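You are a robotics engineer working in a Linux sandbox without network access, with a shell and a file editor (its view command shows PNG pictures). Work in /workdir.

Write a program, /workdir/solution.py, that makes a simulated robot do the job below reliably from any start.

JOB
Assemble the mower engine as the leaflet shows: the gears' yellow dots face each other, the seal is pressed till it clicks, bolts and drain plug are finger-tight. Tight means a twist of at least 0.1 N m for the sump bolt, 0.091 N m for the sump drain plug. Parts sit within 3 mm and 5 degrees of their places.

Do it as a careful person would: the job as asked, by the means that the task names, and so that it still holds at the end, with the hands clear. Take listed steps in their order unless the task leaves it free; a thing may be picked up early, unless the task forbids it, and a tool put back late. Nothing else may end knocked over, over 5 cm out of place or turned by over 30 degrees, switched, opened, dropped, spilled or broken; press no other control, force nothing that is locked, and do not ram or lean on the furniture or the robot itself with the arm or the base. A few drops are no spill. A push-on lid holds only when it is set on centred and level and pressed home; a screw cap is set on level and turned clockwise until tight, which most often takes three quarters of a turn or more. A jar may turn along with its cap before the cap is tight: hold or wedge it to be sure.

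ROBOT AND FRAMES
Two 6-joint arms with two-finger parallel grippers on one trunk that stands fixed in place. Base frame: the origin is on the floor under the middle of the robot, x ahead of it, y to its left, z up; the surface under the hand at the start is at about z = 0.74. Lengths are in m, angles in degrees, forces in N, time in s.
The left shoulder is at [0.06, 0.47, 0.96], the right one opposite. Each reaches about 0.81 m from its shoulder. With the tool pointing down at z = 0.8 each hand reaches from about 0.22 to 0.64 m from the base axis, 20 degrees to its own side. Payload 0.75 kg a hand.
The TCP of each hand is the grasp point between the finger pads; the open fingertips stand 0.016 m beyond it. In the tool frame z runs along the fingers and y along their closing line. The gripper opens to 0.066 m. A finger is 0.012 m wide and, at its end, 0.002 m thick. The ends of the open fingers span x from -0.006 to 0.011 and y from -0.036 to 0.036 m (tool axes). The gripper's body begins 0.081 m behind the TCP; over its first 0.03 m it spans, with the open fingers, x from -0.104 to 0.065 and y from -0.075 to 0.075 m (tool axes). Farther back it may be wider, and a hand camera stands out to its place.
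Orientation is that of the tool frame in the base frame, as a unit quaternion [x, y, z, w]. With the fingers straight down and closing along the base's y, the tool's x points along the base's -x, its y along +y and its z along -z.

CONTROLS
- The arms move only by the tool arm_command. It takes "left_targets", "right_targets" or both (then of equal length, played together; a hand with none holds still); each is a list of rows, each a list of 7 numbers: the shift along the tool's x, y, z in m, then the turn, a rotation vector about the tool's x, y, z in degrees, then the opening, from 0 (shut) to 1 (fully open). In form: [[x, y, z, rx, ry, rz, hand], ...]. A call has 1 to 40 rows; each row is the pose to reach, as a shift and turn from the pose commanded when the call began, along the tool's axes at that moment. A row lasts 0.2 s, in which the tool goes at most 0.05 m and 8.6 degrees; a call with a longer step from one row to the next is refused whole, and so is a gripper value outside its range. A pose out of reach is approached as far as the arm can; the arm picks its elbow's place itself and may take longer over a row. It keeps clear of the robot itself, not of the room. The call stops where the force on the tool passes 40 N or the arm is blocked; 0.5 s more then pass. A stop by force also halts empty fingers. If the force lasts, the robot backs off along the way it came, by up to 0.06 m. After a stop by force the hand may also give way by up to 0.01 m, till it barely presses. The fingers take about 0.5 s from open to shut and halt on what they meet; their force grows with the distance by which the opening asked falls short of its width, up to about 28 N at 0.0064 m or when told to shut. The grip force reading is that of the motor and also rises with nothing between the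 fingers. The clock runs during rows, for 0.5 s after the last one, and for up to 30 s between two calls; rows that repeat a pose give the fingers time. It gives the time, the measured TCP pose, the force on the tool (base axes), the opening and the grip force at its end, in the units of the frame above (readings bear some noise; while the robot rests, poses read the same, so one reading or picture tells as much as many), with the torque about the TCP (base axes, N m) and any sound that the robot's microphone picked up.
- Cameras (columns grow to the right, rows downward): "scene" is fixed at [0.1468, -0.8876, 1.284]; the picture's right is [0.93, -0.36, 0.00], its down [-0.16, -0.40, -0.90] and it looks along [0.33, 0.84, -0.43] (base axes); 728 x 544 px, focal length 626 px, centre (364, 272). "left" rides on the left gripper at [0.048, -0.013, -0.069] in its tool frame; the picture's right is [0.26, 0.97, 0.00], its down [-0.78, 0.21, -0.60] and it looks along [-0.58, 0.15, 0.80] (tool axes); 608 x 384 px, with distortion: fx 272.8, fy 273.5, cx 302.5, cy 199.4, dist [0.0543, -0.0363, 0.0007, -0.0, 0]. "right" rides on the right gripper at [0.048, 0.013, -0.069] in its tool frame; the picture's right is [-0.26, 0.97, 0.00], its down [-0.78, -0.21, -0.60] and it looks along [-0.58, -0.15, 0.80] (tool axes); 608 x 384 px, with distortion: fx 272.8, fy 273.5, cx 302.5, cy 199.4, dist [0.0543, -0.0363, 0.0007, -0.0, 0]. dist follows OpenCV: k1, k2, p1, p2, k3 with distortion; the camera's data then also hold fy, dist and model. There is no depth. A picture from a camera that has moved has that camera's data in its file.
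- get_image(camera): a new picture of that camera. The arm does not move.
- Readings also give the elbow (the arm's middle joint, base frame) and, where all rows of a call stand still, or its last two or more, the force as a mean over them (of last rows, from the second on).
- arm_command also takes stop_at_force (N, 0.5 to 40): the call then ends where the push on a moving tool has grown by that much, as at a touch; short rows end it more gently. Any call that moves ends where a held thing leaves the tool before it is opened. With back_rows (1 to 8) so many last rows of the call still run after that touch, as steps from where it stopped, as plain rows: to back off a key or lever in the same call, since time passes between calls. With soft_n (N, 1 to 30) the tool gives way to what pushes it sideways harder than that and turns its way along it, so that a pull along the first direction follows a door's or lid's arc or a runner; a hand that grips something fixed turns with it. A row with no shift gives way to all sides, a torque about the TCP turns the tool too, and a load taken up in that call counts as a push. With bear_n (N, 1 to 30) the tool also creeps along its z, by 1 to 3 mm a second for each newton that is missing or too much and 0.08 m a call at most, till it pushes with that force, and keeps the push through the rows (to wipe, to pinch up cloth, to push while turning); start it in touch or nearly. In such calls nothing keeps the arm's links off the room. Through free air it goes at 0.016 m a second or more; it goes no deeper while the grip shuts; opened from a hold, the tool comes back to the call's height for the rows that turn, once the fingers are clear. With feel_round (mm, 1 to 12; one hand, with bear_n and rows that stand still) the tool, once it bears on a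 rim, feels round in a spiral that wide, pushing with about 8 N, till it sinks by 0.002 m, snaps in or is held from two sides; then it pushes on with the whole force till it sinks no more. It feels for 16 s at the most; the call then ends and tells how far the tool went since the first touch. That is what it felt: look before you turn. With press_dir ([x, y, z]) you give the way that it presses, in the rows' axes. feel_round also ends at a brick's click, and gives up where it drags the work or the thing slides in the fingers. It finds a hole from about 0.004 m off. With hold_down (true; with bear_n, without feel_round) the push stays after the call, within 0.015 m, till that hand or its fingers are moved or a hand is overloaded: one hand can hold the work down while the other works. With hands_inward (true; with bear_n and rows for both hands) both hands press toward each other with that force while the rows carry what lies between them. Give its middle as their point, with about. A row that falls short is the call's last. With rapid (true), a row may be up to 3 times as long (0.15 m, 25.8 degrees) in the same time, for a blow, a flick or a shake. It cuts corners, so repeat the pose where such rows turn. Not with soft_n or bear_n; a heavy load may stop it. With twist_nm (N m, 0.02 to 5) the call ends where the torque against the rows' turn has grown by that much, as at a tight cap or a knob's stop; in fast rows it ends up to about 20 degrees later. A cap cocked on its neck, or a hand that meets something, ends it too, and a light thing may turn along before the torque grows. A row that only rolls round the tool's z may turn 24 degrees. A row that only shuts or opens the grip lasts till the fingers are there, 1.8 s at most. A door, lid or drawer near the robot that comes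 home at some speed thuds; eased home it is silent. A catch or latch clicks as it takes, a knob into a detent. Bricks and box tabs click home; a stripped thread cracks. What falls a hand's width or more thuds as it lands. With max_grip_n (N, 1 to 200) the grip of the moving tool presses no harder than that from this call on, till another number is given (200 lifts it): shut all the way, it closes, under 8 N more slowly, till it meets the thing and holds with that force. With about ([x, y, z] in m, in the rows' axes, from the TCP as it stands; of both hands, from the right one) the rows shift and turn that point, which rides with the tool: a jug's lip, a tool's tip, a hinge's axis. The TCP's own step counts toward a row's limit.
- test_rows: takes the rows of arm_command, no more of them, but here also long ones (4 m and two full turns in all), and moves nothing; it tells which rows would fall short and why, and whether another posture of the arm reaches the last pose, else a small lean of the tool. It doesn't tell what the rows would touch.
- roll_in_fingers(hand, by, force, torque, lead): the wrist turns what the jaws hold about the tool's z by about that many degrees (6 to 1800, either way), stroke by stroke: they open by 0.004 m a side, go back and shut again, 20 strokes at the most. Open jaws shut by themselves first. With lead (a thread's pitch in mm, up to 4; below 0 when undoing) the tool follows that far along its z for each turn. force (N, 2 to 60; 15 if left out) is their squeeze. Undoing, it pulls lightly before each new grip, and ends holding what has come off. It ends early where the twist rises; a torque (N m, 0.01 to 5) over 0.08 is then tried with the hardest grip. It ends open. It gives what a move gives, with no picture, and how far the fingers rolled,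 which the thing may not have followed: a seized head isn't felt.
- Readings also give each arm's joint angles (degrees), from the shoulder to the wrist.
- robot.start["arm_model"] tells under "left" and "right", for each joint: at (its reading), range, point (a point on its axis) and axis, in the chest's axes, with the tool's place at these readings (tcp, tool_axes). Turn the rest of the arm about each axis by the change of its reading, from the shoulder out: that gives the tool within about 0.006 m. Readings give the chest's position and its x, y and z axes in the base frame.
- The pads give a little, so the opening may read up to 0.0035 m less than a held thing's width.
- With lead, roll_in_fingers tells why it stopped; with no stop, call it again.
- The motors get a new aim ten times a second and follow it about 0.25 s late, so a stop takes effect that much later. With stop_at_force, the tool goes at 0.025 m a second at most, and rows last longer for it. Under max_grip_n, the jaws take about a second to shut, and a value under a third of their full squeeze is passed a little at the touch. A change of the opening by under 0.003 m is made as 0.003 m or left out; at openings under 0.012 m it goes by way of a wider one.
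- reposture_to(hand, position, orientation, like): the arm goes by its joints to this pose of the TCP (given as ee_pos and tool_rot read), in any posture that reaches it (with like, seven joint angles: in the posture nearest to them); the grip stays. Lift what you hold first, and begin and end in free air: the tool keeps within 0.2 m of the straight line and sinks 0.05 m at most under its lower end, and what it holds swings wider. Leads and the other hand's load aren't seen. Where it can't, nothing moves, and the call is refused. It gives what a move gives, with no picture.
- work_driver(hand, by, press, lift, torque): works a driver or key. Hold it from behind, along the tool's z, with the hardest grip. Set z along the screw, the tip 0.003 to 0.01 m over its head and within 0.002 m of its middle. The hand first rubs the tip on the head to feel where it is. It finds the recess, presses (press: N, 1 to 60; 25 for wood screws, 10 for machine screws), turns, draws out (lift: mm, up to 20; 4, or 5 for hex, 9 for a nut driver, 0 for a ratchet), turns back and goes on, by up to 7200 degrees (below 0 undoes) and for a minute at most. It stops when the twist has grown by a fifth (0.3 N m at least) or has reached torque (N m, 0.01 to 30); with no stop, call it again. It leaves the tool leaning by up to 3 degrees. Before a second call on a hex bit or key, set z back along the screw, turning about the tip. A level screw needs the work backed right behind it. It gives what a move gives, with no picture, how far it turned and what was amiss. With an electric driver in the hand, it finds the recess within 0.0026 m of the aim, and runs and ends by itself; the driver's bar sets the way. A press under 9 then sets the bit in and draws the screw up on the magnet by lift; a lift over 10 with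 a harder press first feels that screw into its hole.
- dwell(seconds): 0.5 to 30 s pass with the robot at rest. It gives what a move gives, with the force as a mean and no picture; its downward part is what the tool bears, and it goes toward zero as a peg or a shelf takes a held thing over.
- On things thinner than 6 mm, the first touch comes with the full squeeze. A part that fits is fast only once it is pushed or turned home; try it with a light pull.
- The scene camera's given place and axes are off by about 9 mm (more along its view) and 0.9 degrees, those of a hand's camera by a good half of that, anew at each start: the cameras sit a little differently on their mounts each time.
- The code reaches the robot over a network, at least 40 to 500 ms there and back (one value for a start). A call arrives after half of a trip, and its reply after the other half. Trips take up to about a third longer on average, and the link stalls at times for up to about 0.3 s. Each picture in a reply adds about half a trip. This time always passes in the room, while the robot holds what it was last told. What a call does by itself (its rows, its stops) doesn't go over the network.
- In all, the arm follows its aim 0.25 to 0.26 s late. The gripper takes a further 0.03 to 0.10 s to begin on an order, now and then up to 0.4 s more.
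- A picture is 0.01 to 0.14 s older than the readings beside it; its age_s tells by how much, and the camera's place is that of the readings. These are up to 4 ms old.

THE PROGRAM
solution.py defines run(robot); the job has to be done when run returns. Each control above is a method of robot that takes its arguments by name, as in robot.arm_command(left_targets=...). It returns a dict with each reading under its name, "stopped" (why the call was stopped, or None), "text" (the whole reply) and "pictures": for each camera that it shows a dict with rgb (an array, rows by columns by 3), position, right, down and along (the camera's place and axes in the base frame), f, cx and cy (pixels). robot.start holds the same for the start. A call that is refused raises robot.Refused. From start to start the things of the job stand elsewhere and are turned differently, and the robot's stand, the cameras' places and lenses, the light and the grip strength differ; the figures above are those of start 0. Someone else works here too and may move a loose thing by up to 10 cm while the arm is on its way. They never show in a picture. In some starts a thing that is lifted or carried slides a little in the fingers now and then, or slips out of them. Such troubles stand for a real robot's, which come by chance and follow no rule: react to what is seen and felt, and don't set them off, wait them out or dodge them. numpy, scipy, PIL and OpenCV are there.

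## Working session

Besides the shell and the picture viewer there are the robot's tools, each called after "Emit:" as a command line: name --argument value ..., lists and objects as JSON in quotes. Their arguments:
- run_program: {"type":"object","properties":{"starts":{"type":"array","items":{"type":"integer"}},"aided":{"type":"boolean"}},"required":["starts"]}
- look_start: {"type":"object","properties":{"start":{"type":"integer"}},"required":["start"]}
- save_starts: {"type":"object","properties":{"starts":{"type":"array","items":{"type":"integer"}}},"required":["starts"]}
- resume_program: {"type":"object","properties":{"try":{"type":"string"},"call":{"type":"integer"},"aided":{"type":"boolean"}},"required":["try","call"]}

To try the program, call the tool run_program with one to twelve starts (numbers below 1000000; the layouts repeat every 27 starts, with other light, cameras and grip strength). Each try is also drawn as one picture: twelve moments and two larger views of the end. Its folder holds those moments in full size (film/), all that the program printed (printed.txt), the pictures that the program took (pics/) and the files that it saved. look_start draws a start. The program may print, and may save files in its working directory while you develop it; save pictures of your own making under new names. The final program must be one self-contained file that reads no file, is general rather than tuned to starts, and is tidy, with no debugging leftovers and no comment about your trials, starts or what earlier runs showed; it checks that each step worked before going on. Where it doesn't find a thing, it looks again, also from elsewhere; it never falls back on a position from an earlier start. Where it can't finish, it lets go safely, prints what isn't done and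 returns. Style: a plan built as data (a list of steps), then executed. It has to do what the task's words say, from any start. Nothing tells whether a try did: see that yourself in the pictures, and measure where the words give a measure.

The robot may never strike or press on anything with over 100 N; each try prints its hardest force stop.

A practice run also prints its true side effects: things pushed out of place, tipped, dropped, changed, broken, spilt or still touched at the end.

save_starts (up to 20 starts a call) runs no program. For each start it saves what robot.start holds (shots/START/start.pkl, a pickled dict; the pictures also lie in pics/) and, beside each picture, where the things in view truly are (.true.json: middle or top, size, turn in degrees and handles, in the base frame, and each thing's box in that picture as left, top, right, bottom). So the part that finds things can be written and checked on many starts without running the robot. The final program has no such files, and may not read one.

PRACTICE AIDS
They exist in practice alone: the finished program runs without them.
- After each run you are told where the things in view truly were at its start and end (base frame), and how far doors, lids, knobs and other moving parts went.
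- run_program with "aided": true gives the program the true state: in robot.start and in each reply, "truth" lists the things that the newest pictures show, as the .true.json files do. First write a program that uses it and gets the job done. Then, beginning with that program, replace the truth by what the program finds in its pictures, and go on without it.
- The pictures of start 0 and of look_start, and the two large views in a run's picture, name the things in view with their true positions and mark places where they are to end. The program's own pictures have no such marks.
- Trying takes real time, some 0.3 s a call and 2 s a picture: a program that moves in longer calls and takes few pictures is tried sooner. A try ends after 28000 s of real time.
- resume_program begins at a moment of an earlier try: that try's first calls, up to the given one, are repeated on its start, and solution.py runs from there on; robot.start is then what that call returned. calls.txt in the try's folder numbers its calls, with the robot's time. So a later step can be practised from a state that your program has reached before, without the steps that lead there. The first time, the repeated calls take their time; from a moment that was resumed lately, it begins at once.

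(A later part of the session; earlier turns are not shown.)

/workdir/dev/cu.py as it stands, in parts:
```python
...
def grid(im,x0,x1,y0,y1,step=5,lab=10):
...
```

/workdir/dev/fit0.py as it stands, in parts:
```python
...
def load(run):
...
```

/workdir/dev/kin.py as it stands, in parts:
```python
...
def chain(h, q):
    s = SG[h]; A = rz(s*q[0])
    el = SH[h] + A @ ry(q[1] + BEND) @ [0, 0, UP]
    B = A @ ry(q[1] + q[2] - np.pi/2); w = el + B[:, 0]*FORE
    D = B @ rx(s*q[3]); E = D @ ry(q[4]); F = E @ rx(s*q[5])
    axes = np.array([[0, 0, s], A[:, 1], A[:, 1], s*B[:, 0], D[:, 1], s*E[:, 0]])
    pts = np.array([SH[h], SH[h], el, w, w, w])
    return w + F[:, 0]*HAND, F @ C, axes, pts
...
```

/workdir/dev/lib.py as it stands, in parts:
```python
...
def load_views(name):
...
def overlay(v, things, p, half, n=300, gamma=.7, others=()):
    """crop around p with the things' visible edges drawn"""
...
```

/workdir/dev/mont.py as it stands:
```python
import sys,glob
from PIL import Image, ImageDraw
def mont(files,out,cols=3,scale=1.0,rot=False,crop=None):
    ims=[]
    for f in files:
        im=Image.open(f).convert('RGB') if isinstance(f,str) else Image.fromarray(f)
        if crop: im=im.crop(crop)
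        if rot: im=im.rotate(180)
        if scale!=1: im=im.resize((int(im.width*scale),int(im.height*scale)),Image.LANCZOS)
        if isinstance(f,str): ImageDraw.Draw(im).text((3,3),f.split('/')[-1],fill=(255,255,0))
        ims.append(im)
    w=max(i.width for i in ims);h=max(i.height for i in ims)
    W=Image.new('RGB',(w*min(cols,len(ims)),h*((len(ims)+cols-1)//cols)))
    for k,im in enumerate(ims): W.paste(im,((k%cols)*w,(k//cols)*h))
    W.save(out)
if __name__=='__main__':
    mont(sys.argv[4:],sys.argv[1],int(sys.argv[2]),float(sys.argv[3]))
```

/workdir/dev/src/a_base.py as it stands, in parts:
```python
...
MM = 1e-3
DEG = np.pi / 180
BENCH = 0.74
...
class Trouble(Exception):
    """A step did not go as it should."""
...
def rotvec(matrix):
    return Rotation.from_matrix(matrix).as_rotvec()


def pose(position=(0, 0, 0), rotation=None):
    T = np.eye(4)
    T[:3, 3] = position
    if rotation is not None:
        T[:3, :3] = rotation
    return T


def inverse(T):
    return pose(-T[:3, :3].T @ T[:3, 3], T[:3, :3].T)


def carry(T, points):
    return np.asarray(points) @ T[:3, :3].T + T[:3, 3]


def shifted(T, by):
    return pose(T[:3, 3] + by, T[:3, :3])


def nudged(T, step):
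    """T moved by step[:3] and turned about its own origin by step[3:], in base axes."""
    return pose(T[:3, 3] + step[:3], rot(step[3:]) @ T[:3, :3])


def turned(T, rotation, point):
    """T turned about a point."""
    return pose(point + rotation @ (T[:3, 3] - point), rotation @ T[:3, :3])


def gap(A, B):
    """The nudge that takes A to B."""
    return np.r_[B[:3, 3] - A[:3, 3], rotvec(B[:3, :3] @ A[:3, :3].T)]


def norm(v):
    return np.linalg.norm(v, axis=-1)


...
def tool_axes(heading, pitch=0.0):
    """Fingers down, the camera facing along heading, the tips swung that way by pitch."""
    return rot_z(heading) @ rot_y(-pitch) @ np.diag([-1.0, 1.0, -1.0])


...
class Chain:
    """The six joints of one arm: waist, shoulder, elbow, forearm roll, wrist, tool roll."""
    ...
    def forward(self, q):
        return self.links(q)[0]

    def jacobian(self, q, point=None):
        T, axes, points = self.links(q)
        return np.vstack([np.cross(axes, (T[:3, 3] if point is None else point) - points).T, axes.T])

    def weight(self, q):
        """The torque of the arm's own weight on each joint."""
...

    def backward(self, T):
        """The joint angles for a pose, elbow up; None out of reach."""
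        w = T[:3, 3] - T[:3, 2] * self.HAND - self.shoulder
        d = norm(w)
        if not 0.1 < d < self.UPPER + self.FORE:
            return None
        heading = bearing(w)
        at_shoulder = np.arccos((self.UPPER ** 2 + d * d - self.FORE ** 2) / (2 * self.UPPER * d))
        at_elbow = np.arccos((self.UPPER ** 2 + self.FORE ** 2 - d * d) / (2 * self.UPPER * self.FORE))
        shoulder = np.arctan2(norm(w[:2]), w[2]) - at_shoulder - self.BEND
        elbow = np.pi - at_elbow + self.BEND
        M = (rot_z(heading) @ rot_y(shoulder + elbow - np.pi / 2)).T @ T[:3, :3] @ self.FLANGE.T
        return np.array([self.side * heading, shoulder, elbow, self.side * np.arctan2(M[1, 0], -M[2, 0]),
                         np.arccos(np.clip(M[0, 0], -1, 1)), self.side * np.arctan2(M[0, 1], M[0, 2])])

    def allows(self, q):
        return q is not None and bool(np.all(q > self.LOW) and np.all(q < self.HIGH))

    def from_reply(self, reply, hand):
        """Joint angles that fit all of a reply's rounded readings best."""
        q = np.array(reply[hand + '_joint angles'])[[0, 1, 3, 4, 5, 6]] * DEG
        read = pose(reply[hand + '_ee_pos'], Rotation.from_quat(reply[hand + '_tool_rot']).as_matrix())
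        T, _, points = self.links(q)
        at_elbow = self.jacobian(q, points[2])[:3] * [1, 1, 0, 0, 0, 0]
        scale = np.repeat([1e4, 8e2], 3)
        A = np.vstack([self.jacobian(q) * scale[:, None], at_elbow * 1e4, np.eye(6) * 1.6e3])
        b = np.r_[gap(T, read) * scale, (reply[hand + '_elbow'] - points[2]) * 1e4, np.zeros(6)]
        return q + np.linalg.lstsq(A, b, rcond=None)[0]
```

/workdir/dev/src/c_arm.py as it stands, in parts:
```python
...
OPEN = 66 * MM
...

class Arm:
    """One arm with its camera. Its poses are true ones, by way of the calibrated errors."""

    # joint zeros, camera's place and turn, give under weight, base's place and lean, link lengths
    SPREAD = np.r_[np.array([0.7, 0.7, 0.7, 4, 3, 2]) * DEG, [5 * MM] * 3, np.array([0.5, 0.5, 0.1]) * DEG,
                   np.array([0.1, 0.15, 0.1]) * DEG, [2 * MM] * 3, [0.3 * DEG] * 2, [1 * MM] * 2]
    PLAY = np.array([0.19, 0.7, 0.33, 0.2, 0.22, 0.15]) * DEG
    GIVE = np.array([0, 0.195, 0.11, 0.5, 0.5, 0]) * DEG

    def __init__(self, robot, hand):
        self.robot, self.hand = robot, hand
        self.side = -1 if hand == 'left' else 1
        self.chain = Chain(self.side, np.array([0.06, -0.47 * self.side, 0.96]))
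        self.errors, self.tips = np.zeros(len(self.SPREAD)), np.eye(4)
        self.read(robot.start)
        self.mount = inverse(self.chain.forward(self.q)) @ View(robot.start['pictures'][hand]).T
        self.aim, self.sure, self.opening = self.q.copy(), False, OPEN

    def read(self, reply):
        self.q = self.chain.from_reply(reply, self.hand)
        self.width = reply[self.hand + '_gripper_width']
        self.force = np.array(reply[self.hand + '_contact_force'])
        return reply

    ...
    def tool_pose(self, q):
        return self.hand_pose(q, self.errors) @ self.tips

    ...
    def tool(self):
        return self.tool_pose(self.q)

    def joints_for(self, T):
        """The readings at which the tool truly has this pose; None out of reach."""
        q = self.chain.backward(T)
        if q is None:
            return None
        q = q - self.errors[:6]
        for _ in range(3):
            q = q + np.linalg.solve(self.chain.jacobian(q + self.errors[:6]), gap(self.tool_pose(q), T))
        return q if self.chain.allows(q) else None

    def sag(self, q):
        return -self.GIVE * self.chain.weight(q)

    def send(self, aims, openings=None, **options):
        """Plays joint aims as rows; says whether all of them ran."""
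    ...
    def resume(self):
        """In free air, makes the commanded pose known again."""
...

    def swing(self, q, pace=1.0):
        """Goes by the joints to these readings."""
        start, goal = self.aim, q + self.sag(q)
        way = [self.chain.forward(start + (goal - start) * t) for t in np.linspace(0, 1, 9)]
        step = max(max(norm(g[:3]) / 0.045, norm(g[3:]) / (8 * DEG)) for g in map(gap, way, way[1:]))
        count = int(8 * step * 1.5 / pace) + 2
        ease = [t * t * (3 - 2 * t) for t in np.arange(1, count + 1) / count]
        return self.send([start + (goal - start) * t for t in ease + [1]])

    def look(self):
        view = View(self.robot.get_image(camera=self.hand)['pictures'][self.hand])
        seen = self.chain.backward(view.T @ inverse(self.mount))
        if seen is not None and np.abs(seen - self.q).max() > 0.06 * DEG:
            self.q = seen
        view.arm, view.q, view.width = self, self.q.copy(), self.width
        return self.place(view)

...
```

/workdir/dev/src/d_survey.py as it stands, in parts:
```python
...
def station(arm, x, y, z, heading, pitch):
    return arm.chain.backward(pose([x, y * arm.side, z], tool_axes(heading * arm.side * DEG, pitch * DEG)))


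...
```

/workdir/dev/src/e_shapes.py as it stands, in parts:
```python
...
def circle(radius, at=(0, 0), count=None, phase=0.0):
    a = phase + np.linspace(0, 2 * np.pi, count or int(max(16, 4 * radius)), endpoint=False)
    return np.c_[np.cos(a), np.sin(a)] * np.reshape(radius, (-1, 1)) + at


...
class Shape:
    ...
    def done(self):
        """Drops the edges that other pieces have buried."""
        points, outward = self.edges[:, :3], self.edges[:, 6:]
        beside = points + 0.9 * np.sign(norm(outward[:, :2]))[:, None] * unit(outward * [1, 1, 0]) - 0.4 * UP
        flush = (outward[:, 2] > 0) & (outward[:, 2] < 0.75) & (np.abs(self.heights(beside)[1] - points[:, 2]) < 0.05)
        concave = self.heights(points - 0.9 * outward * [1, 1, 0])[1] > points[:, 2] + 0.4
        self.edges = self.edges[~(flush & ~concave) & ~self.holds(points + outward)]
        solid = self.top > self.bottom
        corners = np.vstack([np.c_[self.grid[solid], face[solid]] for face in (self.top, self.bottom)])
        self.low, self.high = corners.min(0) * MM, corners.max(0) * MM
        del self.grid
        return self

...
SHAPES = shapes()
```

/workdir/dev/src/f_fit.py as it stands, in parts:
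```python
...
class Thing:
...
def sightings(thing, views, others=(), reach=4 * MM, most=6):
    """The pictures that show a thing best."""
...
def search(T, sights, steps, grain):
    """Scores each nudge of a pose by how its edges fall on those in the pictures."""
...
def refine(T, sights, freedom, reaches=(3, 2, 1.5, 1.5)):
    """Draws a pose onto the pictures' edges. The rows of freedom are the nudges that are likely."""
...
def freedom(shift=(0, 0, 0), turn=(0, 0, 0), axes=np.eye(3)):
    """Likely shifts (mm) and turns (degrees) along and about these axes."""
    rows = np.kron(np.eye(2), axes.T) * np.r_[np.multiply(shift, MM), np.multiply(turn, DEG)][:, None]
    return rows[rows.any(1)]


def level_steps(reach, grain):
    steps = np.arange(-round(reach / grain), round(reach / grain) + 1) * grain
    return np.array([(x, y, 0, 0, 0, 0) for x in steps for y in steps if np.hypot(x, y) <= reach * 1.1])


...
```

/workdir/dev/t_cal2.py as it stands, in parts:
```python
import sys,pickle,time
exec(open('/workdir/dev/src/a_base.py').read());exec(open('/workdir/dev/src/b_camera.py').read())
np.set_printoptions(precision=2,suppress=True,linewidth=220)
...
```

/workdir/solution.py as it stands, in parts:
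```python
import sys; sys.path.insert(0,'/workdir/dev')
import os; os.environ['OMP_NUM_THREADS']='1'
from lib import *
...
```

View /workdir/data/m0.png

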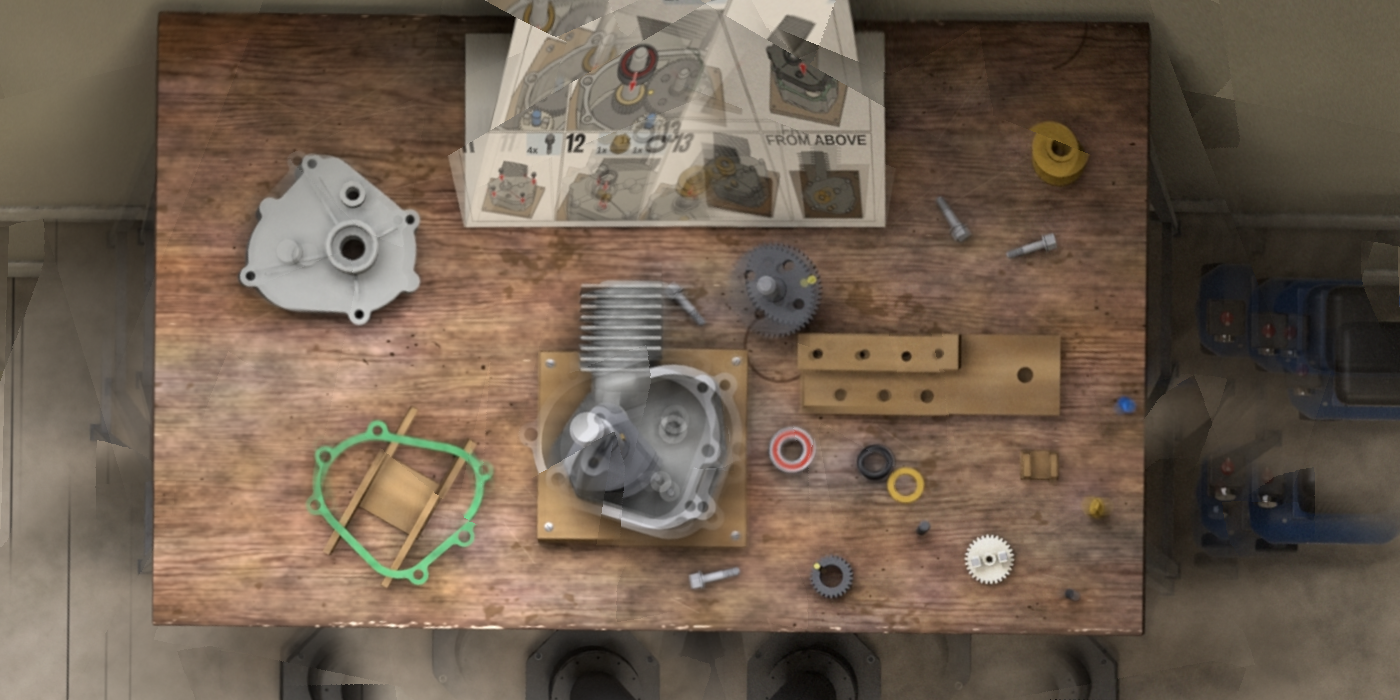

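```bash
cd /workdir/dev; python - <<'EOF'
from lib import *
L=pickle.load(open('/workdir/runs/016_start0/servo.pkl','rb'))
A,V,D=load_views('/workdir/data/s0.pkl');a=A['right']
for ip in (0,1):
    e=[e for e in L if e['ip']==ip][0]; print(e['q']/DEG,a.chain.weight(e['q']),a.sag(e['q'])/DEG)
    print([ (e['f']) for e in L if e['ip']==ip and e['tag']=='ramp'][:8])
EOF
sed -n 1,12p /workdir/runs/016_start0/calls.txt; ls /workdir/runs/016_start0
```

```text
[43.81 29.75 64.95 -0.97 74.    4.  ] [ 0.    6.46  3.11  0.01  0.17 -0.  ] [-0.   -1.26 -0.34 -0.01 -0.09  0.  ]
[array([ 0.6, -0.1, -3.3]), array([ 1.3, -0.2,  2.2]), array([ 0.3,  1.2, -2.3]), array([ 0.4, -0.1,  2.1]), array([ 0.6,  1.2, -2.3]), array([1.2, 1.3, 1.1]), array([-0.5,  0.4, -2.9]), array([0.7, 0.6, 1.6])]
[  2.67   9.83 101.49  -0.18  67.57   2.61] [ 0.    4.66  2.82  0.    0.08 -0.  ] [-0.   -0.91 -0.31 -0.   -0.04  0.  ]
[array([-0.3, -0.1, -2.4]), array([ 0.7, -0.2,  1.9]), array([ 0. ,  0.4, -1.3]), array([ 0.6, -0.4,  2.5]), array([ 0.1,  0.2, -1.6]), array([-0.1, -0.1,  2.2]), array([-0.1,  0.4, -2.7]), array([ 1.1, -0.1,  2.2])]
1 0.8 s reposture_to
2 6.7 s arm_command
3 7.5 s reposture_to
4 10.0 s arm_command
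5 14.8 s arm_command
6 16.7 s arm_command
7 18.1 s arm_command
8 19.0 s arm_command
9 19.8 s arm_command
10 20.6 s arm_command
11 21.5 s arm_command
12 22.3 s arm_command
calls.txt
film
film.png
pics
printed.txt
servo.pkl
solution.py
```

```bash
cd /workdir/dev; python - <<'EOF'
s=open('src/c_arm.py').read()
s=s.replace("""    PLAY = np.array([0.19, 0.7, 0.33, 0.2, 0.22, 0.15]) * DEG
    GIVE = np.array([0, 0.195, 0.11, 0.5, 0.5, 0]) * DEG
""","""    # how far a joint trails its aim, how much it gives to a N m, and how its resting place scatters
    PLAY = np.array([0.15, 0.75, 0.38, 0.15, 0.17, 0.15]) * DEG
    GIVE = np.array([0, 0.195, 0.08, 0.5, 0.5, 0]) * DEG
    SCATTER = np.array([0.06, 0.1, 0.11, 0.08, 0.13, 0.1]) * DEG
""")
s=s.replace("""        self.aim, self.sure, self.opening = self.q.copy(), False, OPEN
""","""        self.aim, self.sure, self.opening = self.q.copy(), False, OPEN
        self.leads = np.array([-self.PLAY, self.PLAY])
""")
a=s.index("    def swing(self"); b=s.index("    def look(self")
s=s[:a]+'''    def follow(self, path, free=True, **options):
        """Leads the joints through these readings, each by as much as its friction asks."""
        steps = np.diff([self.q, *path], axis=0)
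        moves = np.abs(steps).sum(0) > 0.03 * DEG
        lead, aims = self.leads.mean(0), []
        for q, step in zip(path, steps):
            lead = np.where(moves & (step != 0), np.where(step > 0, self.leads[1], self.leads[0]), lead)
            aims.append(q + self.sag(q) + lead)
        ran = self.send(aims, **options)
        if ran and free:
            short = np.clip(path[-1] - self.q, -0.5 * DEG, 0.5 * DEG)
            self.leads += 0.4 * short * (moves & (self.leads == lead)) + 0.1 * short * moves
        return ran

    def swing(self, q, pace=1.0):
        """Goes by the joints to these readings."""
        way = [self.chain.forward(self.q + (q - self.q) * t) for t in np.linspace(0, 1, 9)]
        step = max(max(norm(g[:3]) / 0.045, norm(g[3:]) / (8 * DEG)) for g in map(gap, way, way[1:]))
        return self.follow([self.q + (q - self.q) * t for t in eased(int(8 * step * 1.5 / pace) + 2) + [1]])

    def line(self, T, speed):
        """The readings along a straight line to this pose, one for each row."""
        start = self.tool
        way = gap(start, T)
        path = [self.joints_for(nudged(start, way * t))
                for t in eased(int(max(norm(way[:3]), norm(way[3:]) * 0.2) / speed / 0.2) + 2)]
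        if any(q is None for q in path):
            raise Trouble('the %s arm does not reach' % self.hand)
        return path

    def glide(self, T, speed=0.06, **options):
        return self.follow(self.line(T, speed), **options)

    def settle(self, T, point, slack, tries=10):
        """Trims the pose till it is within slack of T, as seen at a point, by the joints that do it best.

        The rows of slack weigh a nudge. Returns what is left, in slacks.
        """
        in_tool = carry(inverse(T), point)
        for attempt in range(tries + 1):
            here = self.tool @ pose(in_tool)
            miss = slack @ gap(here, T @ pose(in_tool))
            if norm(miss) < 1 or attempt == tries:
                return norm(miss)
            J = slack @ self.chain.jacobian(self.q + self.errors[:6], here[:3, 3])
            options = []
            for chosen in np.array(list(itertools.product((0, 1), repeat=6)))[1:]:
                A = J * chosen
                step = np.linalg.solve(A.T @ A + np.eye(6) / (10 * DEG) ** 2, A.T @ miss)
                options.append((norm(miss - A @ step) ** 2 + ((A * self.SCATTER) ** 2).sum(), step))
            self.follow([self.q + min(options, key=lambda option: option[0])[1]] * 2)

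'''+s[b:]
s=s.replace('''class Arm:
''','''def eased(count):
    return [t * t * (3 - 2 * t) for t in np.arange(1, count + 1) / count]


class Arm:
''')
open('src/c_arm.py','w').write(s)
EOF
cat > x_servo2.py <<'EOF'
import sys; sys.path.insert(0,'/workdir/dev')
import os; os.environ['OMP_NUM_THREADS']='1'
from lib import *
L=[]
def run(robot):
    try: go(robot)
    finally: pickle.dump(L,open('servo.pkl','wb'))
def go(robot):
    arms=[Arm(robot,h) for h in ('left','right')]
    for arm in arms:
        arm.resume(); arm.swing(station(arm,*PARK))
    rng=np.random.default_rng(1)
    calls=[0]; f=Arm.follow
    def follow(s,*a,**k): calls[0]+=1; return f(s,*a,**k)
    Arm.follow=follow
    for arm in arms:
      for rep in range(14):
        T=pose([rng.uniform(.38,.5),rng.uniform(-.2,-.05)*arm.side,rng.uniform(.84,.9)],tool_axes(arm.side*rng.uniform(-30,100)*DEG,rng.choice([0,20])*DEG))
        q=arm.joints_for(T)
        if q is None or arm.joints_for(shifted(T,UP*.05)) is None: continue
        tip=carry(T,[0,0,.02])
        arm.swing(arm.joints_for(shifted(T,UP*.05)))
        v=arm.chain.jacobian(q,tip)[:,1]; v=v/v[2]
        H=turned(shifted(T,0*UP),rot(v[3:]*.006),arm.chain.shoulder); 
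        arm.glide(H)
        e0=gap(arm.tool@pose([0,0,.02]),H@pose([0,0,.02]))
        W=np.diag(1/np.array([.35*MM,.35*MM,2.5*MM,.8*DEG,.8*DEG,1*DEG]))
        P=np.eye(6);P[[0,1,3,4,5],2]=-v[[0,1,3,4,5]]
        calls[0]=0; left=arm.settle(H,carry(H,[0,0,.02]),W@P); n=calls[0]
        e1=P@gap(arm.tool@pose([0,0,.02]),H@pose([0,0,.02]))
        q1=arm.q.copy(); dq=q[1]-q1[1]+.15*DEG
        arm.follow([q1+np.eye(6)[1]*dq*t for t in eased(5)])
        e2=gap(arm.tool@pose([0,0,.02]),T@pose([0,0,.02]));e2=P@e2
        S=np.repeat([MM,DEG],3)
        print(arm.hand[0],n,'%.1f'%left,e0[:3]/MM,e1/S,e2/S)
      print(arm.leads/DEG)
      arm.swing(station(arm,*PARK))
EOF
cp x_servo2.py ../solution.py
```

```text
(no output)
```

Emit:
run_program --starts '[3]' --aided true

```text
start 3: the program ran to its end; ended at 416 s after 274 calls; force stops 0; side effects: none; picture: runs/017_start3/film.png
truly, at the start (base frame, m): timing gear middle [0.431, -0.2, 0.747], turned -153.0 degrees; camshaft middle [0.643, -0.378, 0.778], turned 62.0 degrees; governor gear middle [0.609, -0.122, 0.749], turned 91.0 degrees; governor sleeve middle [0.516, -0.434, 0.749], turned 118.0 degrees; thrust washer middle [0.43, -0.125, 0.741], turned -10.0 degrees; ball bearing middle [0.534, 0.173, 0.746], turned -38.0 degrees; dowel pin middle [0.559, -0.444, 0.75], turned 126.0 degrees; dowel pin middle [0.401, -0.267, 0.75], turned -92.0 degrees; sump gasket middle [0.377, 0.305, 0.755], turned -84.0 degrees; sump cover middle [0.664, 0.33, 0.76], turned -114.0 degrees; drive pulley middle [0.327, -0.439, 0.751], turned 175.0 degrees; oil seal middle [0.317, -0.353, 0.744], turned -114.0 degrees; sump drain plug middle [0.337, -0.234, 0.75], turned 18.0 degrees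; sump bolt middle [0.427, -0.329, 0.746], turned -43.0 degrees; sump bolt middle [0.452, 0.155, 0.746], turned -86.0 degrees; sump bolt middle [0.357, -0.162, 0.747], turned -169.0 degrees
truly, at the end (base frame, m): timing gear middle [0.431, -0.2, 0.747], turned -153.0 degrees; camshaft middle [0.643, -0.378, 0.778], turned 62.0 degrees; governor gear middle [0.609, -0.122, 0.749], turned 91.0 degrees; governor sleeve middle [0.516, -0.434, 0.749], turned 118.0 degrees; thrust washer middle [0.43, -0.125, 0.741], turned -10.0 degrees; ball bearing middle [0.534, 0.173, 0.746], turned -38.0 degrees; dowel pin middle [0.559, -0.444, 0.75], turned 126.0 degrees; dowel pin middle [0.401, -0.267, 0.75], turned -92.0 degrees; sump gasket middle [0.377, 0.305, 0.755], turned -84.0 degrees; sump cover middle [0.664, 0.33, 0.76], turned -114.0 degrees; drive pulley middle [0.327, -0.439, 0.751], turned 175.0 degrees; oil seal middle [0.317, -0.353, 0.744], turned -114.0 degrees; sump drain plug middle [0.337, -0.234, 0.75], turned 18.0 degrees; sump bolt middle [0.427, -0.329, 0.746], turned -43.0 degrees; sump bolt middle [0.452, 0.155, 0.746], turned -86.0 degrees; sump bolt middle [0.357, -0.162, 0.747], turned -169.0 degrees
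.32  0.07] [-0.13 -0.7   4.28  0.29  0.29  0.08]
l 10 1.8 [-1.21 -2.56  0.55] [-0.54  0.22 -0.12  0.26 -0.46 -0.06] [-0.16  0.67 -0.21  0.41 -0.61 -0.16]
l 10 1.9 [ 1.78 -1.81  1.61] [ 0.15 -0.45 -0.57  0.84  0.61  0.03] [-0.22 -0.14 12.26  0.86  0.74  0.07]
l 0 0.7 [-0.06 -0.18 -0.29] [-0.01 -0.22 -0.29  0.06  0.08  0.08] [-0.57  0.46  5.17  0.23  0.26  0.29]
l 7 0.8 [-0.84  0.29 -2.25] [-0.27 -0.02 -0.08  0.12 -0.07  0.16] [-0.13 -0.17 -0.62  0.12 -0.14  0.15]
l 2 0.8 [-0.95  2.35 -1.07] [ 0.23 -0.04 -0.39 -0.27 -0.1  -0.16] [-0.47  0.63 -1.94  0.07  0.15 -0.27]
l 2 0.8 [ 1.02  0.68 -0.31] [ 0.07  0.25  0.29 -0.17 -0.1  -0.18] [-0.17  0.73 -0.   -0.06 -0.07 -0.07]
l 10 3.3 [ 1.17 -0.22  2.12] [ 1.1  -0.31  0.09  0.04 -0.45  0.29] [ 1.02  0.64  1.84  0.28 -0.35  0.37]
l 10 3.9 [1.59 1.48 0.65] [ 1.05 -0.84  0.51 -0.43  0.26 -0.36] [ 0.94 -0.69  2.72 -0.43  0.38 -0.13]
[[-0.11 -0.66 -0.49 -0.27 -0.08 -0.03]
 [ 0.14  0.65  0.57  0.09  0.36  0.23]]
r 0 0.5 [-0.02 -0.13 -0.74] [ 0.08 -0.01 -0.74  0.   -0.28  0.18] [ 0.33  0.41  0.68 -0.   -0.26  0.14]
r 10 4.0 [-0.66 -0.2  -0.41] [ 0.85  1.02  2.55  0.06  0.32 -0.22] [ 2.26  1.73  5.03 -0.05  0.27 -0.26]
r 10 2.6 [ 0.74 -0.46  1.14] [-0.58 -0.59  0.03  0.29  0.88  0.03] [-1.04 -0.86  2.46  0.19  1.17 -0.03]
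r 10 1.2 [-0.87  0.6  -1.4 ] [-0.11 -0.4   0.05 -0.13  0.11 -0.08] [-1.04 -1.77  1.35 -0.42  0.35 -0.04]
r 3 0.7 [-0.9  -0.47  0.81] [ 0.11  0.   -1.27 -0.09 -0.18 -0.07] [ 0.04 -0.31  2.1  -0.19 -0.12 -0.18]
r 10 0.4 [-2.12 -1.73 -0.43] [ 0.04 -0.03  0.64  0.22 -0.01  0.11] [ 0.57 -0.66  0.69  0.14 -0.01 -0.01]
r 10 1.1 [-0.41 -0.53  1.16] [ 0.17 -0.27  0.42 -0.12  0.37 -0.3 ] [ 0.06 -1.33  3.94 -0.36  0.37 -0.69]
r 9 0.3 [ 0.42 -1.53  0.29] [-0.05 -0.05 -0.1   0.12 -0.01  0.04] [-0.6  -0.23 -0.74  0.06  0.28 -0.03]
r 7 0.8 [ 0.6   0.12 -0.16] [-0.05 -0.25 -0.63  0.04 -0.06  0.02] [-0.02 -0.4   0.08 -0.14  0.13  0.02]
r 6 1.0 [-0.28 -0.31  2.44] [-0.18  0.24 -0.66  0.02  0.05  0.34] [ 0.62  0.71  1.23  0.03 -0.2   0.52]
r 10 2.0 [ 0.   -1.12  0.39] [-0.18 -0.62 -0.02  0.35 -0.27 -0.43] [ 0.21 -0.88 -0.94  0.27 -0.27 -0.38]
r 10 2.8 [-0.16 -0.19  0.65] [-0.79  0.29  1.17 -0.25  0.96 -0.19] [-1.55  0.06  7.96 -0.48  1.26 -0.11]
r 4 0.8 [ 0.37 -0.89  1.91] [-0.06 -0.13  1.76  0.03  0.12  0.04] [-0.54  0.21  0.82  0.12  0.26  0.07]
r 1 0.8 [0.69 0.05 0.26] [-0.11  0.18  0.09  0.07  0.42 -0.03] [ 0.06 -0.24  3.38 -0.17  0.39  0.25]
[[-0.27 -0.99 -0.31  0.02 -0.32 -0.07]
 [ 0.13  0.8   0.39  0.11 -0.12  0.11]]
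```

```bash
cd /workdir/dev; cat > x_servo3.py <<'EOF'
import sys; sys.path.insert(0,'/workdir/dev')
import os; os.environ['OMP_NUM_THREADS']='1'
from lib import *
L=[]
def run(robot):
    try: go(robot)
    finally: pickle.dump(L,open('servo.pkl','wb'))
def go(robot):
    arms=[Arm(robot,h) for h in ('left','right')]
    for arm in arms:
        arm.resume(); arm.swing(station(arm,*PARK))
    arm=arms[1]
    def log(tag,**k): L.append(dict(tag=tag,aim=arm.aim.copy(),q=arm.q.copy(),f=arm.force.copy(),t=arm.reply['t'],raw=np.array(arm.reply['right_joint angles'])[[0,1,3,4,5,6]],pos=arm.reply['right_ee_pos'],**k))
    q0=station(arm,0.45,-0.1,0.93,40,10); arm.swing(q0); a0=arm.aim.copy()
    for k in range(10): arm.send([a0]); log('hold')
    for k in range(8): arm.reply=arm.read(robot.dwell(seconds=.5)); log('dwell')
    t=np.arange(24); w=np.cos(2*np.pi*t/4)*2.5*(1-t/23); arm.send([a0+x*arm.PLAY for x in w])
    for k in range(10): arm.send([a0]); log('centred')
    for k in range(8): arm.reply=arm.read(robot.dwell(seconds=.5)); log('dwell2')
    for j in (1,2,4,3,0):
        for k in list(range(1,13))+list(range(11,-13,-1))+list(range(-11,1)):
            arm.send([a0+np.eye(6)[j]*k*arm.PLAY[j]/4]); log('loop%d'%j)
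EOF
cp x_servo3.py ../solution.py
```

```text
(no output)
```

Emit:
run_program --starts '[3]' --aided true

```text
start 3: the program ran to its end; ended at 282 s after 282 calls; force stops 0; side effects: none; picture: runs/018_start3/film.png
truly, at the start (base frame, m): timing gear middle [0.431, -0.2, 0.747], turned -153.0 degrees; camshaft middle [0.643, -0.378, 0.778], turned 62.0 degrees; governor gear middle [0.609, -0.122, 0.749], turned 91.0 degrees; governor sleeve middle [0.516, -0.434, 0.749], turned 118.0 degrees; thrust washer middle [0.43, -0.125, 0.741], turned -10.0 degrees; ball bearing middle [0.534, 0.173, 0.746], turned -38.0 degrees; dowel pin middle [0.559, -0.444, 0.75], turned 126.0 degrees; dowel pin middle [0.401, -0.267, 0.75], turned -92.0 degrees; sump gasket middle [0.377, 0.305, 0.755], turned -84.0 degrees; sump cover middle [0.664, 0.33, 0.76], turned -114.0 degrees; drive pulley middle [0.327, -0.439, 0.751], turned 175.0 degrees; oil seal middle [0.317, -0.353, 0.744], turned -114.0 degrees; sump drain plug middle [0.337, -0.234, 0.75], turned 18.0 degrees; sump bolt middle [0.427, -0.329, 0.746], turned -43.0 degrees; sump bolt middle [0.452, 0.155, 0.746], turned -86.0 degrees; sump bolt middle [0.357, -0.162, 0.747], turned -169.0 degrees
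truly, at the end (base frame, m): timing gear middle [0.431, -0.2, 0.747], turned -153.0 degrees; camshaft middle [0.643, -0.378, 0.778], turned 62.0 degrees; governor gear middle [0.609, -0.122, 0.749], turned 91.0 degrees; governor sleeve middle [0.516, -0.434, 0.749], turned 118.0 degrees; thrust washer middle [0.43, -0.125, 0.741], turned -10.0 degrees; ball bearing middle [0.534, 0.173, 0.746], turned -38.0 degrees; dowel pin middle [0.559, -0.444, 0.75], turned 126.0 degrees; dowel pin middle [0.401, -0.267, 0.75], turned -92.0 degrees; sump gasket middle [0.377, 0.305, 0.755], turned -84.0 degrees; sump cover middle [0.664, 0.33, 0.76], turned -114.0 degrees; drive pulley middle [0.327, -0.439, 0.751], turned 175.0 degrees; oil seal middle [0.317, -0.353, 0.744], turned -114.0 degrees; sump drain plug middle [0.337, -0.234, 0.75], turned 18.0 degrees; sump bolt middle [0.427, -0.329, 0.746], turned -43.0 degrees; sump bolt middle [0.452, 0.155, 0.746], turned -86.0 degrees; sump bolt middle [0.357, -0.162, 0.747], turned -169.0 degrees
```

```bash
cd /workdir/dev; cat > plot.py <<'EOF'
import numpy as np,cv2
COL=[(200,0,0),(0,140,0),(0,0,220),(0,140,200),(200,0,200),(90,90,90),(200,160,0),(0,0,0)]
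def plot(series,title='',w=460,h=300,x=None,ylim=None):
    im=np.full((h,w,3),255,np.uint8)
    xs=[np.arange(len(s)) if x is None else np.array(x) for s in series]
    lo,hi=ylim or (min(np.min(s) for s in series),max(np.max(s) for s in series)); x0,x1=min(a.min() for a in xs),max(a.max() for a in xs)
    for s,a,c in zip(series,xs,COL):
        p=np.c_[10+(a-x0)/(x1-x0+1e-9)*(w-20),h-10-(np.array(s)-lo)/(hi-lo+1e-9)*(h-35)].astype(np.int32)
        cv2.polylines(im,[p],False,c,1,cv2.LINE_AA)
        for u in p: cv2.circle(im,tuple(map(int,u)),2,c,-1)
    cv2.putText(im,'%s y %.2f..%.2f x %.2f..%.2f'%(title,lo,hi,x0,x1),(5,14),0,.42,(0,0,0),1,cv2.LINE_AA); cv2.rectangle(im,(0,0),(w-1,h-1),(0,0,0))
    return im
def sheet(ims,cols,name):
    ims=list(ims)+[np.full_like(ims[0],255)]*(-len(ims)%cols)
    cv2.imwrite(name,np.vstack([np.hstack(ims[i:i+cols]) for i in range(0,len(ims),cols)])[...,::-1])
EOF
python - <<'EOF'
from lib import *
from plot import *
import glob
L=pickle.load(open(sorted(glob.glob('/workdir/runs/*_start3/servo.pkl'))[-1],'rb'))
ims=[]
E=[e for e in L if not e['tag'].startswith('loop')];Q=np.array([e['q'] for e in E])/DEG;ims.append(plot((Q-Q[0]).T,'hold10 dwell8 centred10 dwell8'))
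print(np.array([e['raw'] for e in E[:18]]).T); print(np.array([e['pos'] for e in E[:18]]).T*1000)
for j in (1,2,4,3,0):
    E=[e for e in L if e['tag']=='loop%d'%j];Q=np.array([e['q'] for e in E])/DEG;Aa=np.array([e['aim'] for e in E])/DEG
    ims.append(plot(list((Q-Q[0]).T)+[Aa[:,j]-Aa[0,j]],'loop %d'%j))
sheet(ims,3,'/workdir/v/p.png')
EOF
```

```text
[[43.7 43.7 43.7 43.7 43.7 43.8 43.8 43.8 43.8 43.8 43.8 43.8 43.9 43.9 43.9 43.9 43.9 43.9]
 [31.4 31.4 31.4 31.4 31.4 31.6 31.6 31.6 31.6 31.6 31.6 31.7 31.7 31.7 31.7 31.7 31.7 31.8]
 [70.3 70.2 70.2 70.2 70.1 69.9 69.8 69.8 69.7 69.7 69.7 69.6 69.6 69.6 69.6 69.5 69.5 69.5]
 [-0.7 -0.7 -0.7 -0.7 -0.7 -0.7 -0.7 -0.7 -0.8 -0.8 -0.8 -0.8 -0.8 -0.8 -0.8 -0.8 -0.8 -0.8]
 [68.3 68.3 68.3 68.3 68.3 68.4 68.4 68.4 68.4 68.5 68.5 68.5 68.5 68.5 68.5 68.5 68.5 68.5]
 [ 4.   4.   4.   4.   4.   4.1  4.1  4.1  4.1  4.1  4.1  4.1  4.1  4.1  4.1  4.1  4.1  4.1]]
[[ 448.7  448.8  448.9  449.   449.1  449.3  449.4  449.5  449.5  449.6  449.6  449.7  449.7  449.8  449.8  449.8  449.8  449.9]
 [-101.5 -101.3 -101.2 -100.9 -100.8  -99.7  -99.6  -99.5  -99.4  -99.3  -99.2  -99.1  -99.   -98.9  -98.9  -98.8  -98.7  -98.7]
 [ 927.8  927.9  928.   927.8  927.9  928.3  928.3  928.4  928.5  928.5  928.6  928.8  928.8  928.8  928.8  928.8  928.7  928.7]]
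```

View /workdir/v/p.png

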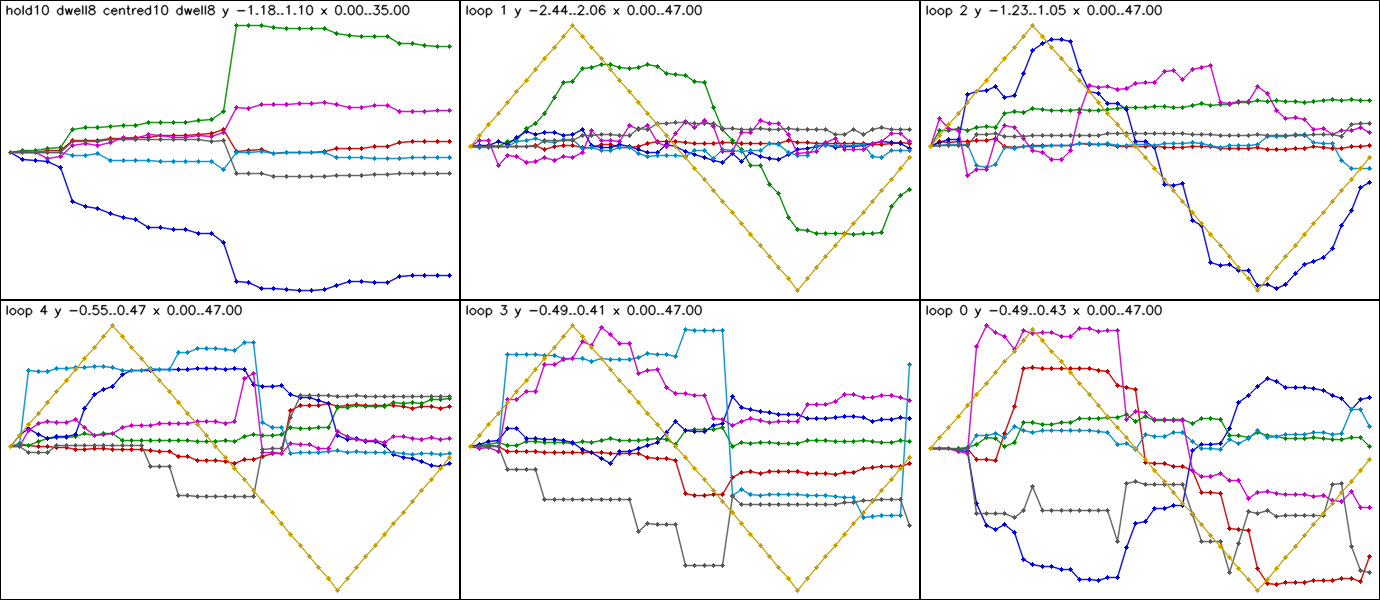

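```bash
cd /workdir/dev; python - <<'EOF'
from lib import *
from plot import *
import glob
L=pickle.load(open(sorted(glob.glob('/workdir/runs/*_start3/servo.pkl'))[-1],'rb'))
C=Chain(1,np.array([.06,-.47,.96]))
ims=[]
for j in (2,4,3,0):
    E=[e for e in L if e['tag']=='loop%d'%j];T0=C.forward(E[0]['q']);A0=C.forward(E[0]['aim'])
    G=np.array([gap(T0,C.forward(e['q'])) for e in E]);H=np.array([gap(A0,C.forward(e['aim'])) for e in E])
    ims.append(plot(list(G[:,:3].T/MM)+list(H[:,:3].T/MM),'loop %d pos'%j));ims.append(plot(list(G[:,3:].T/DEG)+list(H[:,3:].T/DEG),'loop %d rot'%j))
    ims.append(plot(np.array([e['f'] for e in E]).T,'force'))
sheet(ims,3,'/workdir/v/p.png')
EOF
```

```text
(no output)
```

View /workdir/v/p.png

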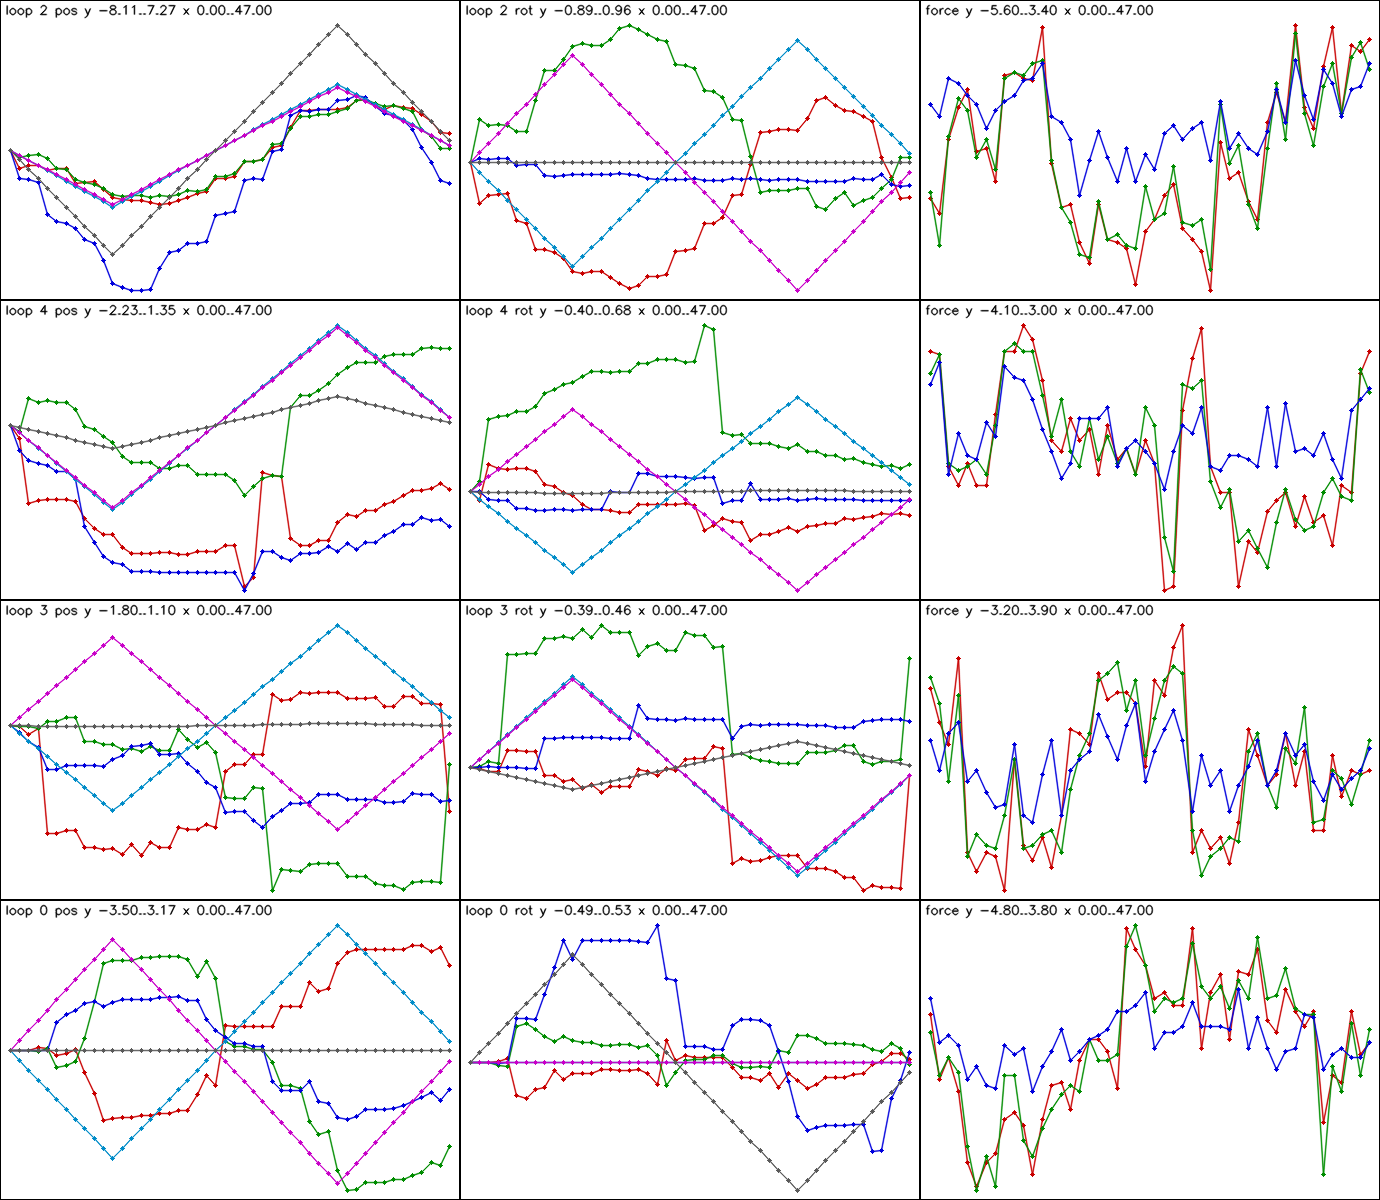

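```bash
cd /workdir/dev
python - <<'EOF'
s=open('src/c_arm.py').read()
a=s.index("    def follow(self"); b=s.index("    def swing(self")
s=s[:a]+'''    def follow(self, path, extra=0.0, free=True, **options):
        """Leads the joints through these readings, each by as much as its friction asks."""
        steps = np.diff([self.q, *path], axis=0)
        travel = np.abs(steps).sum(0)
        lead, aims = self.leads.mean(0), []
        for q, step in zip(path, steps):
            lead = np.where((travel > 0.04 * DEG) & (step != 0), np.where(step > 0, self.leads[1], self.leads[0]), lead)
            aims.append(q + self.sag(q) + lead + extra)
        ran = self.send(aims, **options)
        if ran and free:
            short = np.clip(path[-1] - self.q, -0.5 * DEG, 0.5 * DEG) * (travel > 1.5 * DEG)
            self.leads += short * (0.15 * (self.leads == lead) + 0.1)
        return ran

'''+s[b:]
s=s.replace("""        in_tool = carry(inverse(T), point)
        for attempt""","""        in_tool, extra = carry(inverse(T), point), np.zeros(6)
        for attempt""")
s=s.replace("""            self.follow([self.q + min(options, key=lambda option: option[0])[1]] * 2)
""","""            goal = self.q + min(options, key=lambda option: option[0])[1]
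            if not self.follow([goal], extra):
                raise Trouble('the %s arm is held up' % self.hand)
            extra += 0.35 * np.clip(goal - self.q, -0.4 * DEG, 0.4 * DEG)
""")
open('src/c_arm.py','w').write(s)

s=open('src/a_base.py').read()
a=s.index("    def backward(self"); b=s.index("    def from_reply")
s=s[:a]+'''    def backward(self, T):
        """The joint angles for a pose or a stack of poses, elbow up; not numbers out of reach."""
        w = T[..., :3, 3] - T[..., :3, 2] * self.HAND - self.shoulder
        d = np.where((norm(w) > 0.1) & (norm(w) < self.UPPER + self.FORE), norm(w), np.nan)
        heading = np.arctan2(w[..., 1], w[..., 0])
        at_shoulder = np.arccos((self.UPPER ** 2 + d * d - self.FORE ** 2) / (2 * self.UPPER * d))
        at_elbow = np.arccos((self.UPPER ** 2 + self.FORE ** 2 - d * d) / (2 * self.UPPER * self.FORE))
        shoulder = np.arctan2(norm(w[..., :2]), w[..., 2]) - at_shoulder - self.BEND
        elbow = np.pi - at_elbow + self.BEND
        c, s, dip = np.cos(heading), np.sin(heading), shoulder + elbow - np.pi / 2
        fore = np.stack([c * np.cos(dip), s * np.cos(dip), -np.sin(dip), -s, c, 0 * c,
                         c * np.sin(dip), s * np.sin(dip), np.cos(dip)], -1).reshape(*d.shape, 3, 3)
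        M = fore @ T[..., :3, :3] @ self.FLANGE.T
        return np.stack([self.side * heading, shoulder, elbow, self.side * np.arctan2(M[..., 1, 0], -M[..., 2, 0]),
                         np.arccos(np.clip(M[..., 0, 0], -1, 1)), self.side * np.arctan2(M[..., 0, 1], M[..., 0, 2])], -1)

    def leeway(self, q):
        """How far the joint nearest to the end of its range is from it."""
        return np.nan_to_num(np.minimum(q - self.LOW, self.HIGH - q).min(-1), nan=-1.0)

'''+s[b:]
open('src/a_base.py','w').write(s)

s=open('src/c_arm.py').read()
s=s.replace("""        q = self.chain.backward(T)
        if q is None:
            return None
        q = q - self.errors[:6]
        for _ in range(3):
            q = q + np.linalg.solve(self.chain.jacobian(q + self.errors[:6]), gap(self.tool_pose(q), T))
        return q if self.chain.allows(q) else None
""","""        q = self.rough_joints(T)
        if self.chain.leeway(q) < -5 * DEG:
            return None
        for _ in range(3):
            q = q + np.linalg.solve(self.chain.jacobian(q + self.errors[:6]), gap(self.tool_pose(q), T))
        return q if self.chain.leeway(q) > 0 and norm(gap(self.tool_pose(q), T)) < 1e-4 else None

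    def rough_joints(self, T):
        moved = T.copy()
        moved[..., :3, 3] -= self.errors[15:18] + T[..., :3, 2] * self.tips[2, 3]
        return self.chain.backward(moved) - self.errors[:6]
""")
s=s.replace("if seen is not None and np.abs","if np.abs")
open('src/c_arm.py','w').write(s)

s=open('src/e_shapes.py').read()
s=s.replace("""        del self.grid
""","""        solid[1::2] = solid[:, 1::2] = False
        layers = np.linspace(1, 0, 2 if self.reach > 50 else int((self.high - self.low)[2] / (1.5 * MM)) + 2)
        self.cloud = np.vstack([np.c_[self.grid[solid], (self.bottom + t * (self.top - self.bottom))[solid]] for t in layers]) * MM
        del self.grid
""")
open('src/e_shapes.py','w').write(s)
EOF
python - <<'EOF'
import time;t=time.time()
from lib import *
print(time.time()-t,{k:len(s.cloud) for k,s in SHAPES.items()})
A,V,D=load_views('/workdir/data/s0.pkl')
a=A['right'];T=a.tool_pose(V[20].q);print(a.joints_for(T)-V[20].q, a.rough_joints(np.array([T,shifted(T,[1,0,0])]))/DEG,V[20].q/DEG)
e=Thing('crankcase',pose([.449,.08,BENCH]));s=sightings(e,V,reach=15*MM,most=10)
steps=np.array([x+[0,0,0,0,0,a*DEG] for x in level_steps(10*MM,2*MM) for a in (-2,-1,0,1,2)])
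sc=search(e.T,s,steps,2*MM);e.T=nudged(e.T,steps[sc.argmax()]);s=sightings(e,V,most=12)
e.T=refine(e.T,s,freedom((3,3,1),(0,0,1)));print(sc.max(),e.T[:3,3]*1000,rotvec(e.T[:3,:3])/DEG,search(e.T,s,np.zeros((1,6)),0))
cv2.imwrite('/workdir/v/p.png',np.hstack([overlay(x.view,[e],e.T[:3,3]+[0,-.02,.07],.11,450) for x in s[:3]])[...,::-1])
EOF
```

```text
0.5648157596588135 {'crankcase': 90910, 'gasket': 7642, 'cover': 37560, 'camshaft': 248404, 'governor gear': 21840, 'timing gear': 8800, 'sleeve': 1469, 'washer': 1776, 'bearing': 11320, 'dowel': 1215, 'seal': 4228, 'pulley': 34476, 'rack': 39578, 'plug': 5115, 'bolt': 7650}
[-0. -0.  0. -0. -0. -0.] [[ 51.19  35.22  64.32  16.02  68.47 126.73]
 [ 17.71    nan    nan    nan    nan    nan]] [ 51.14  35.45  63.97  15.94  68.6  126.74]
0.7833252179754993 [448.85  80.07 740.21] [ 0.    0.   -0.05] [0.8]
```

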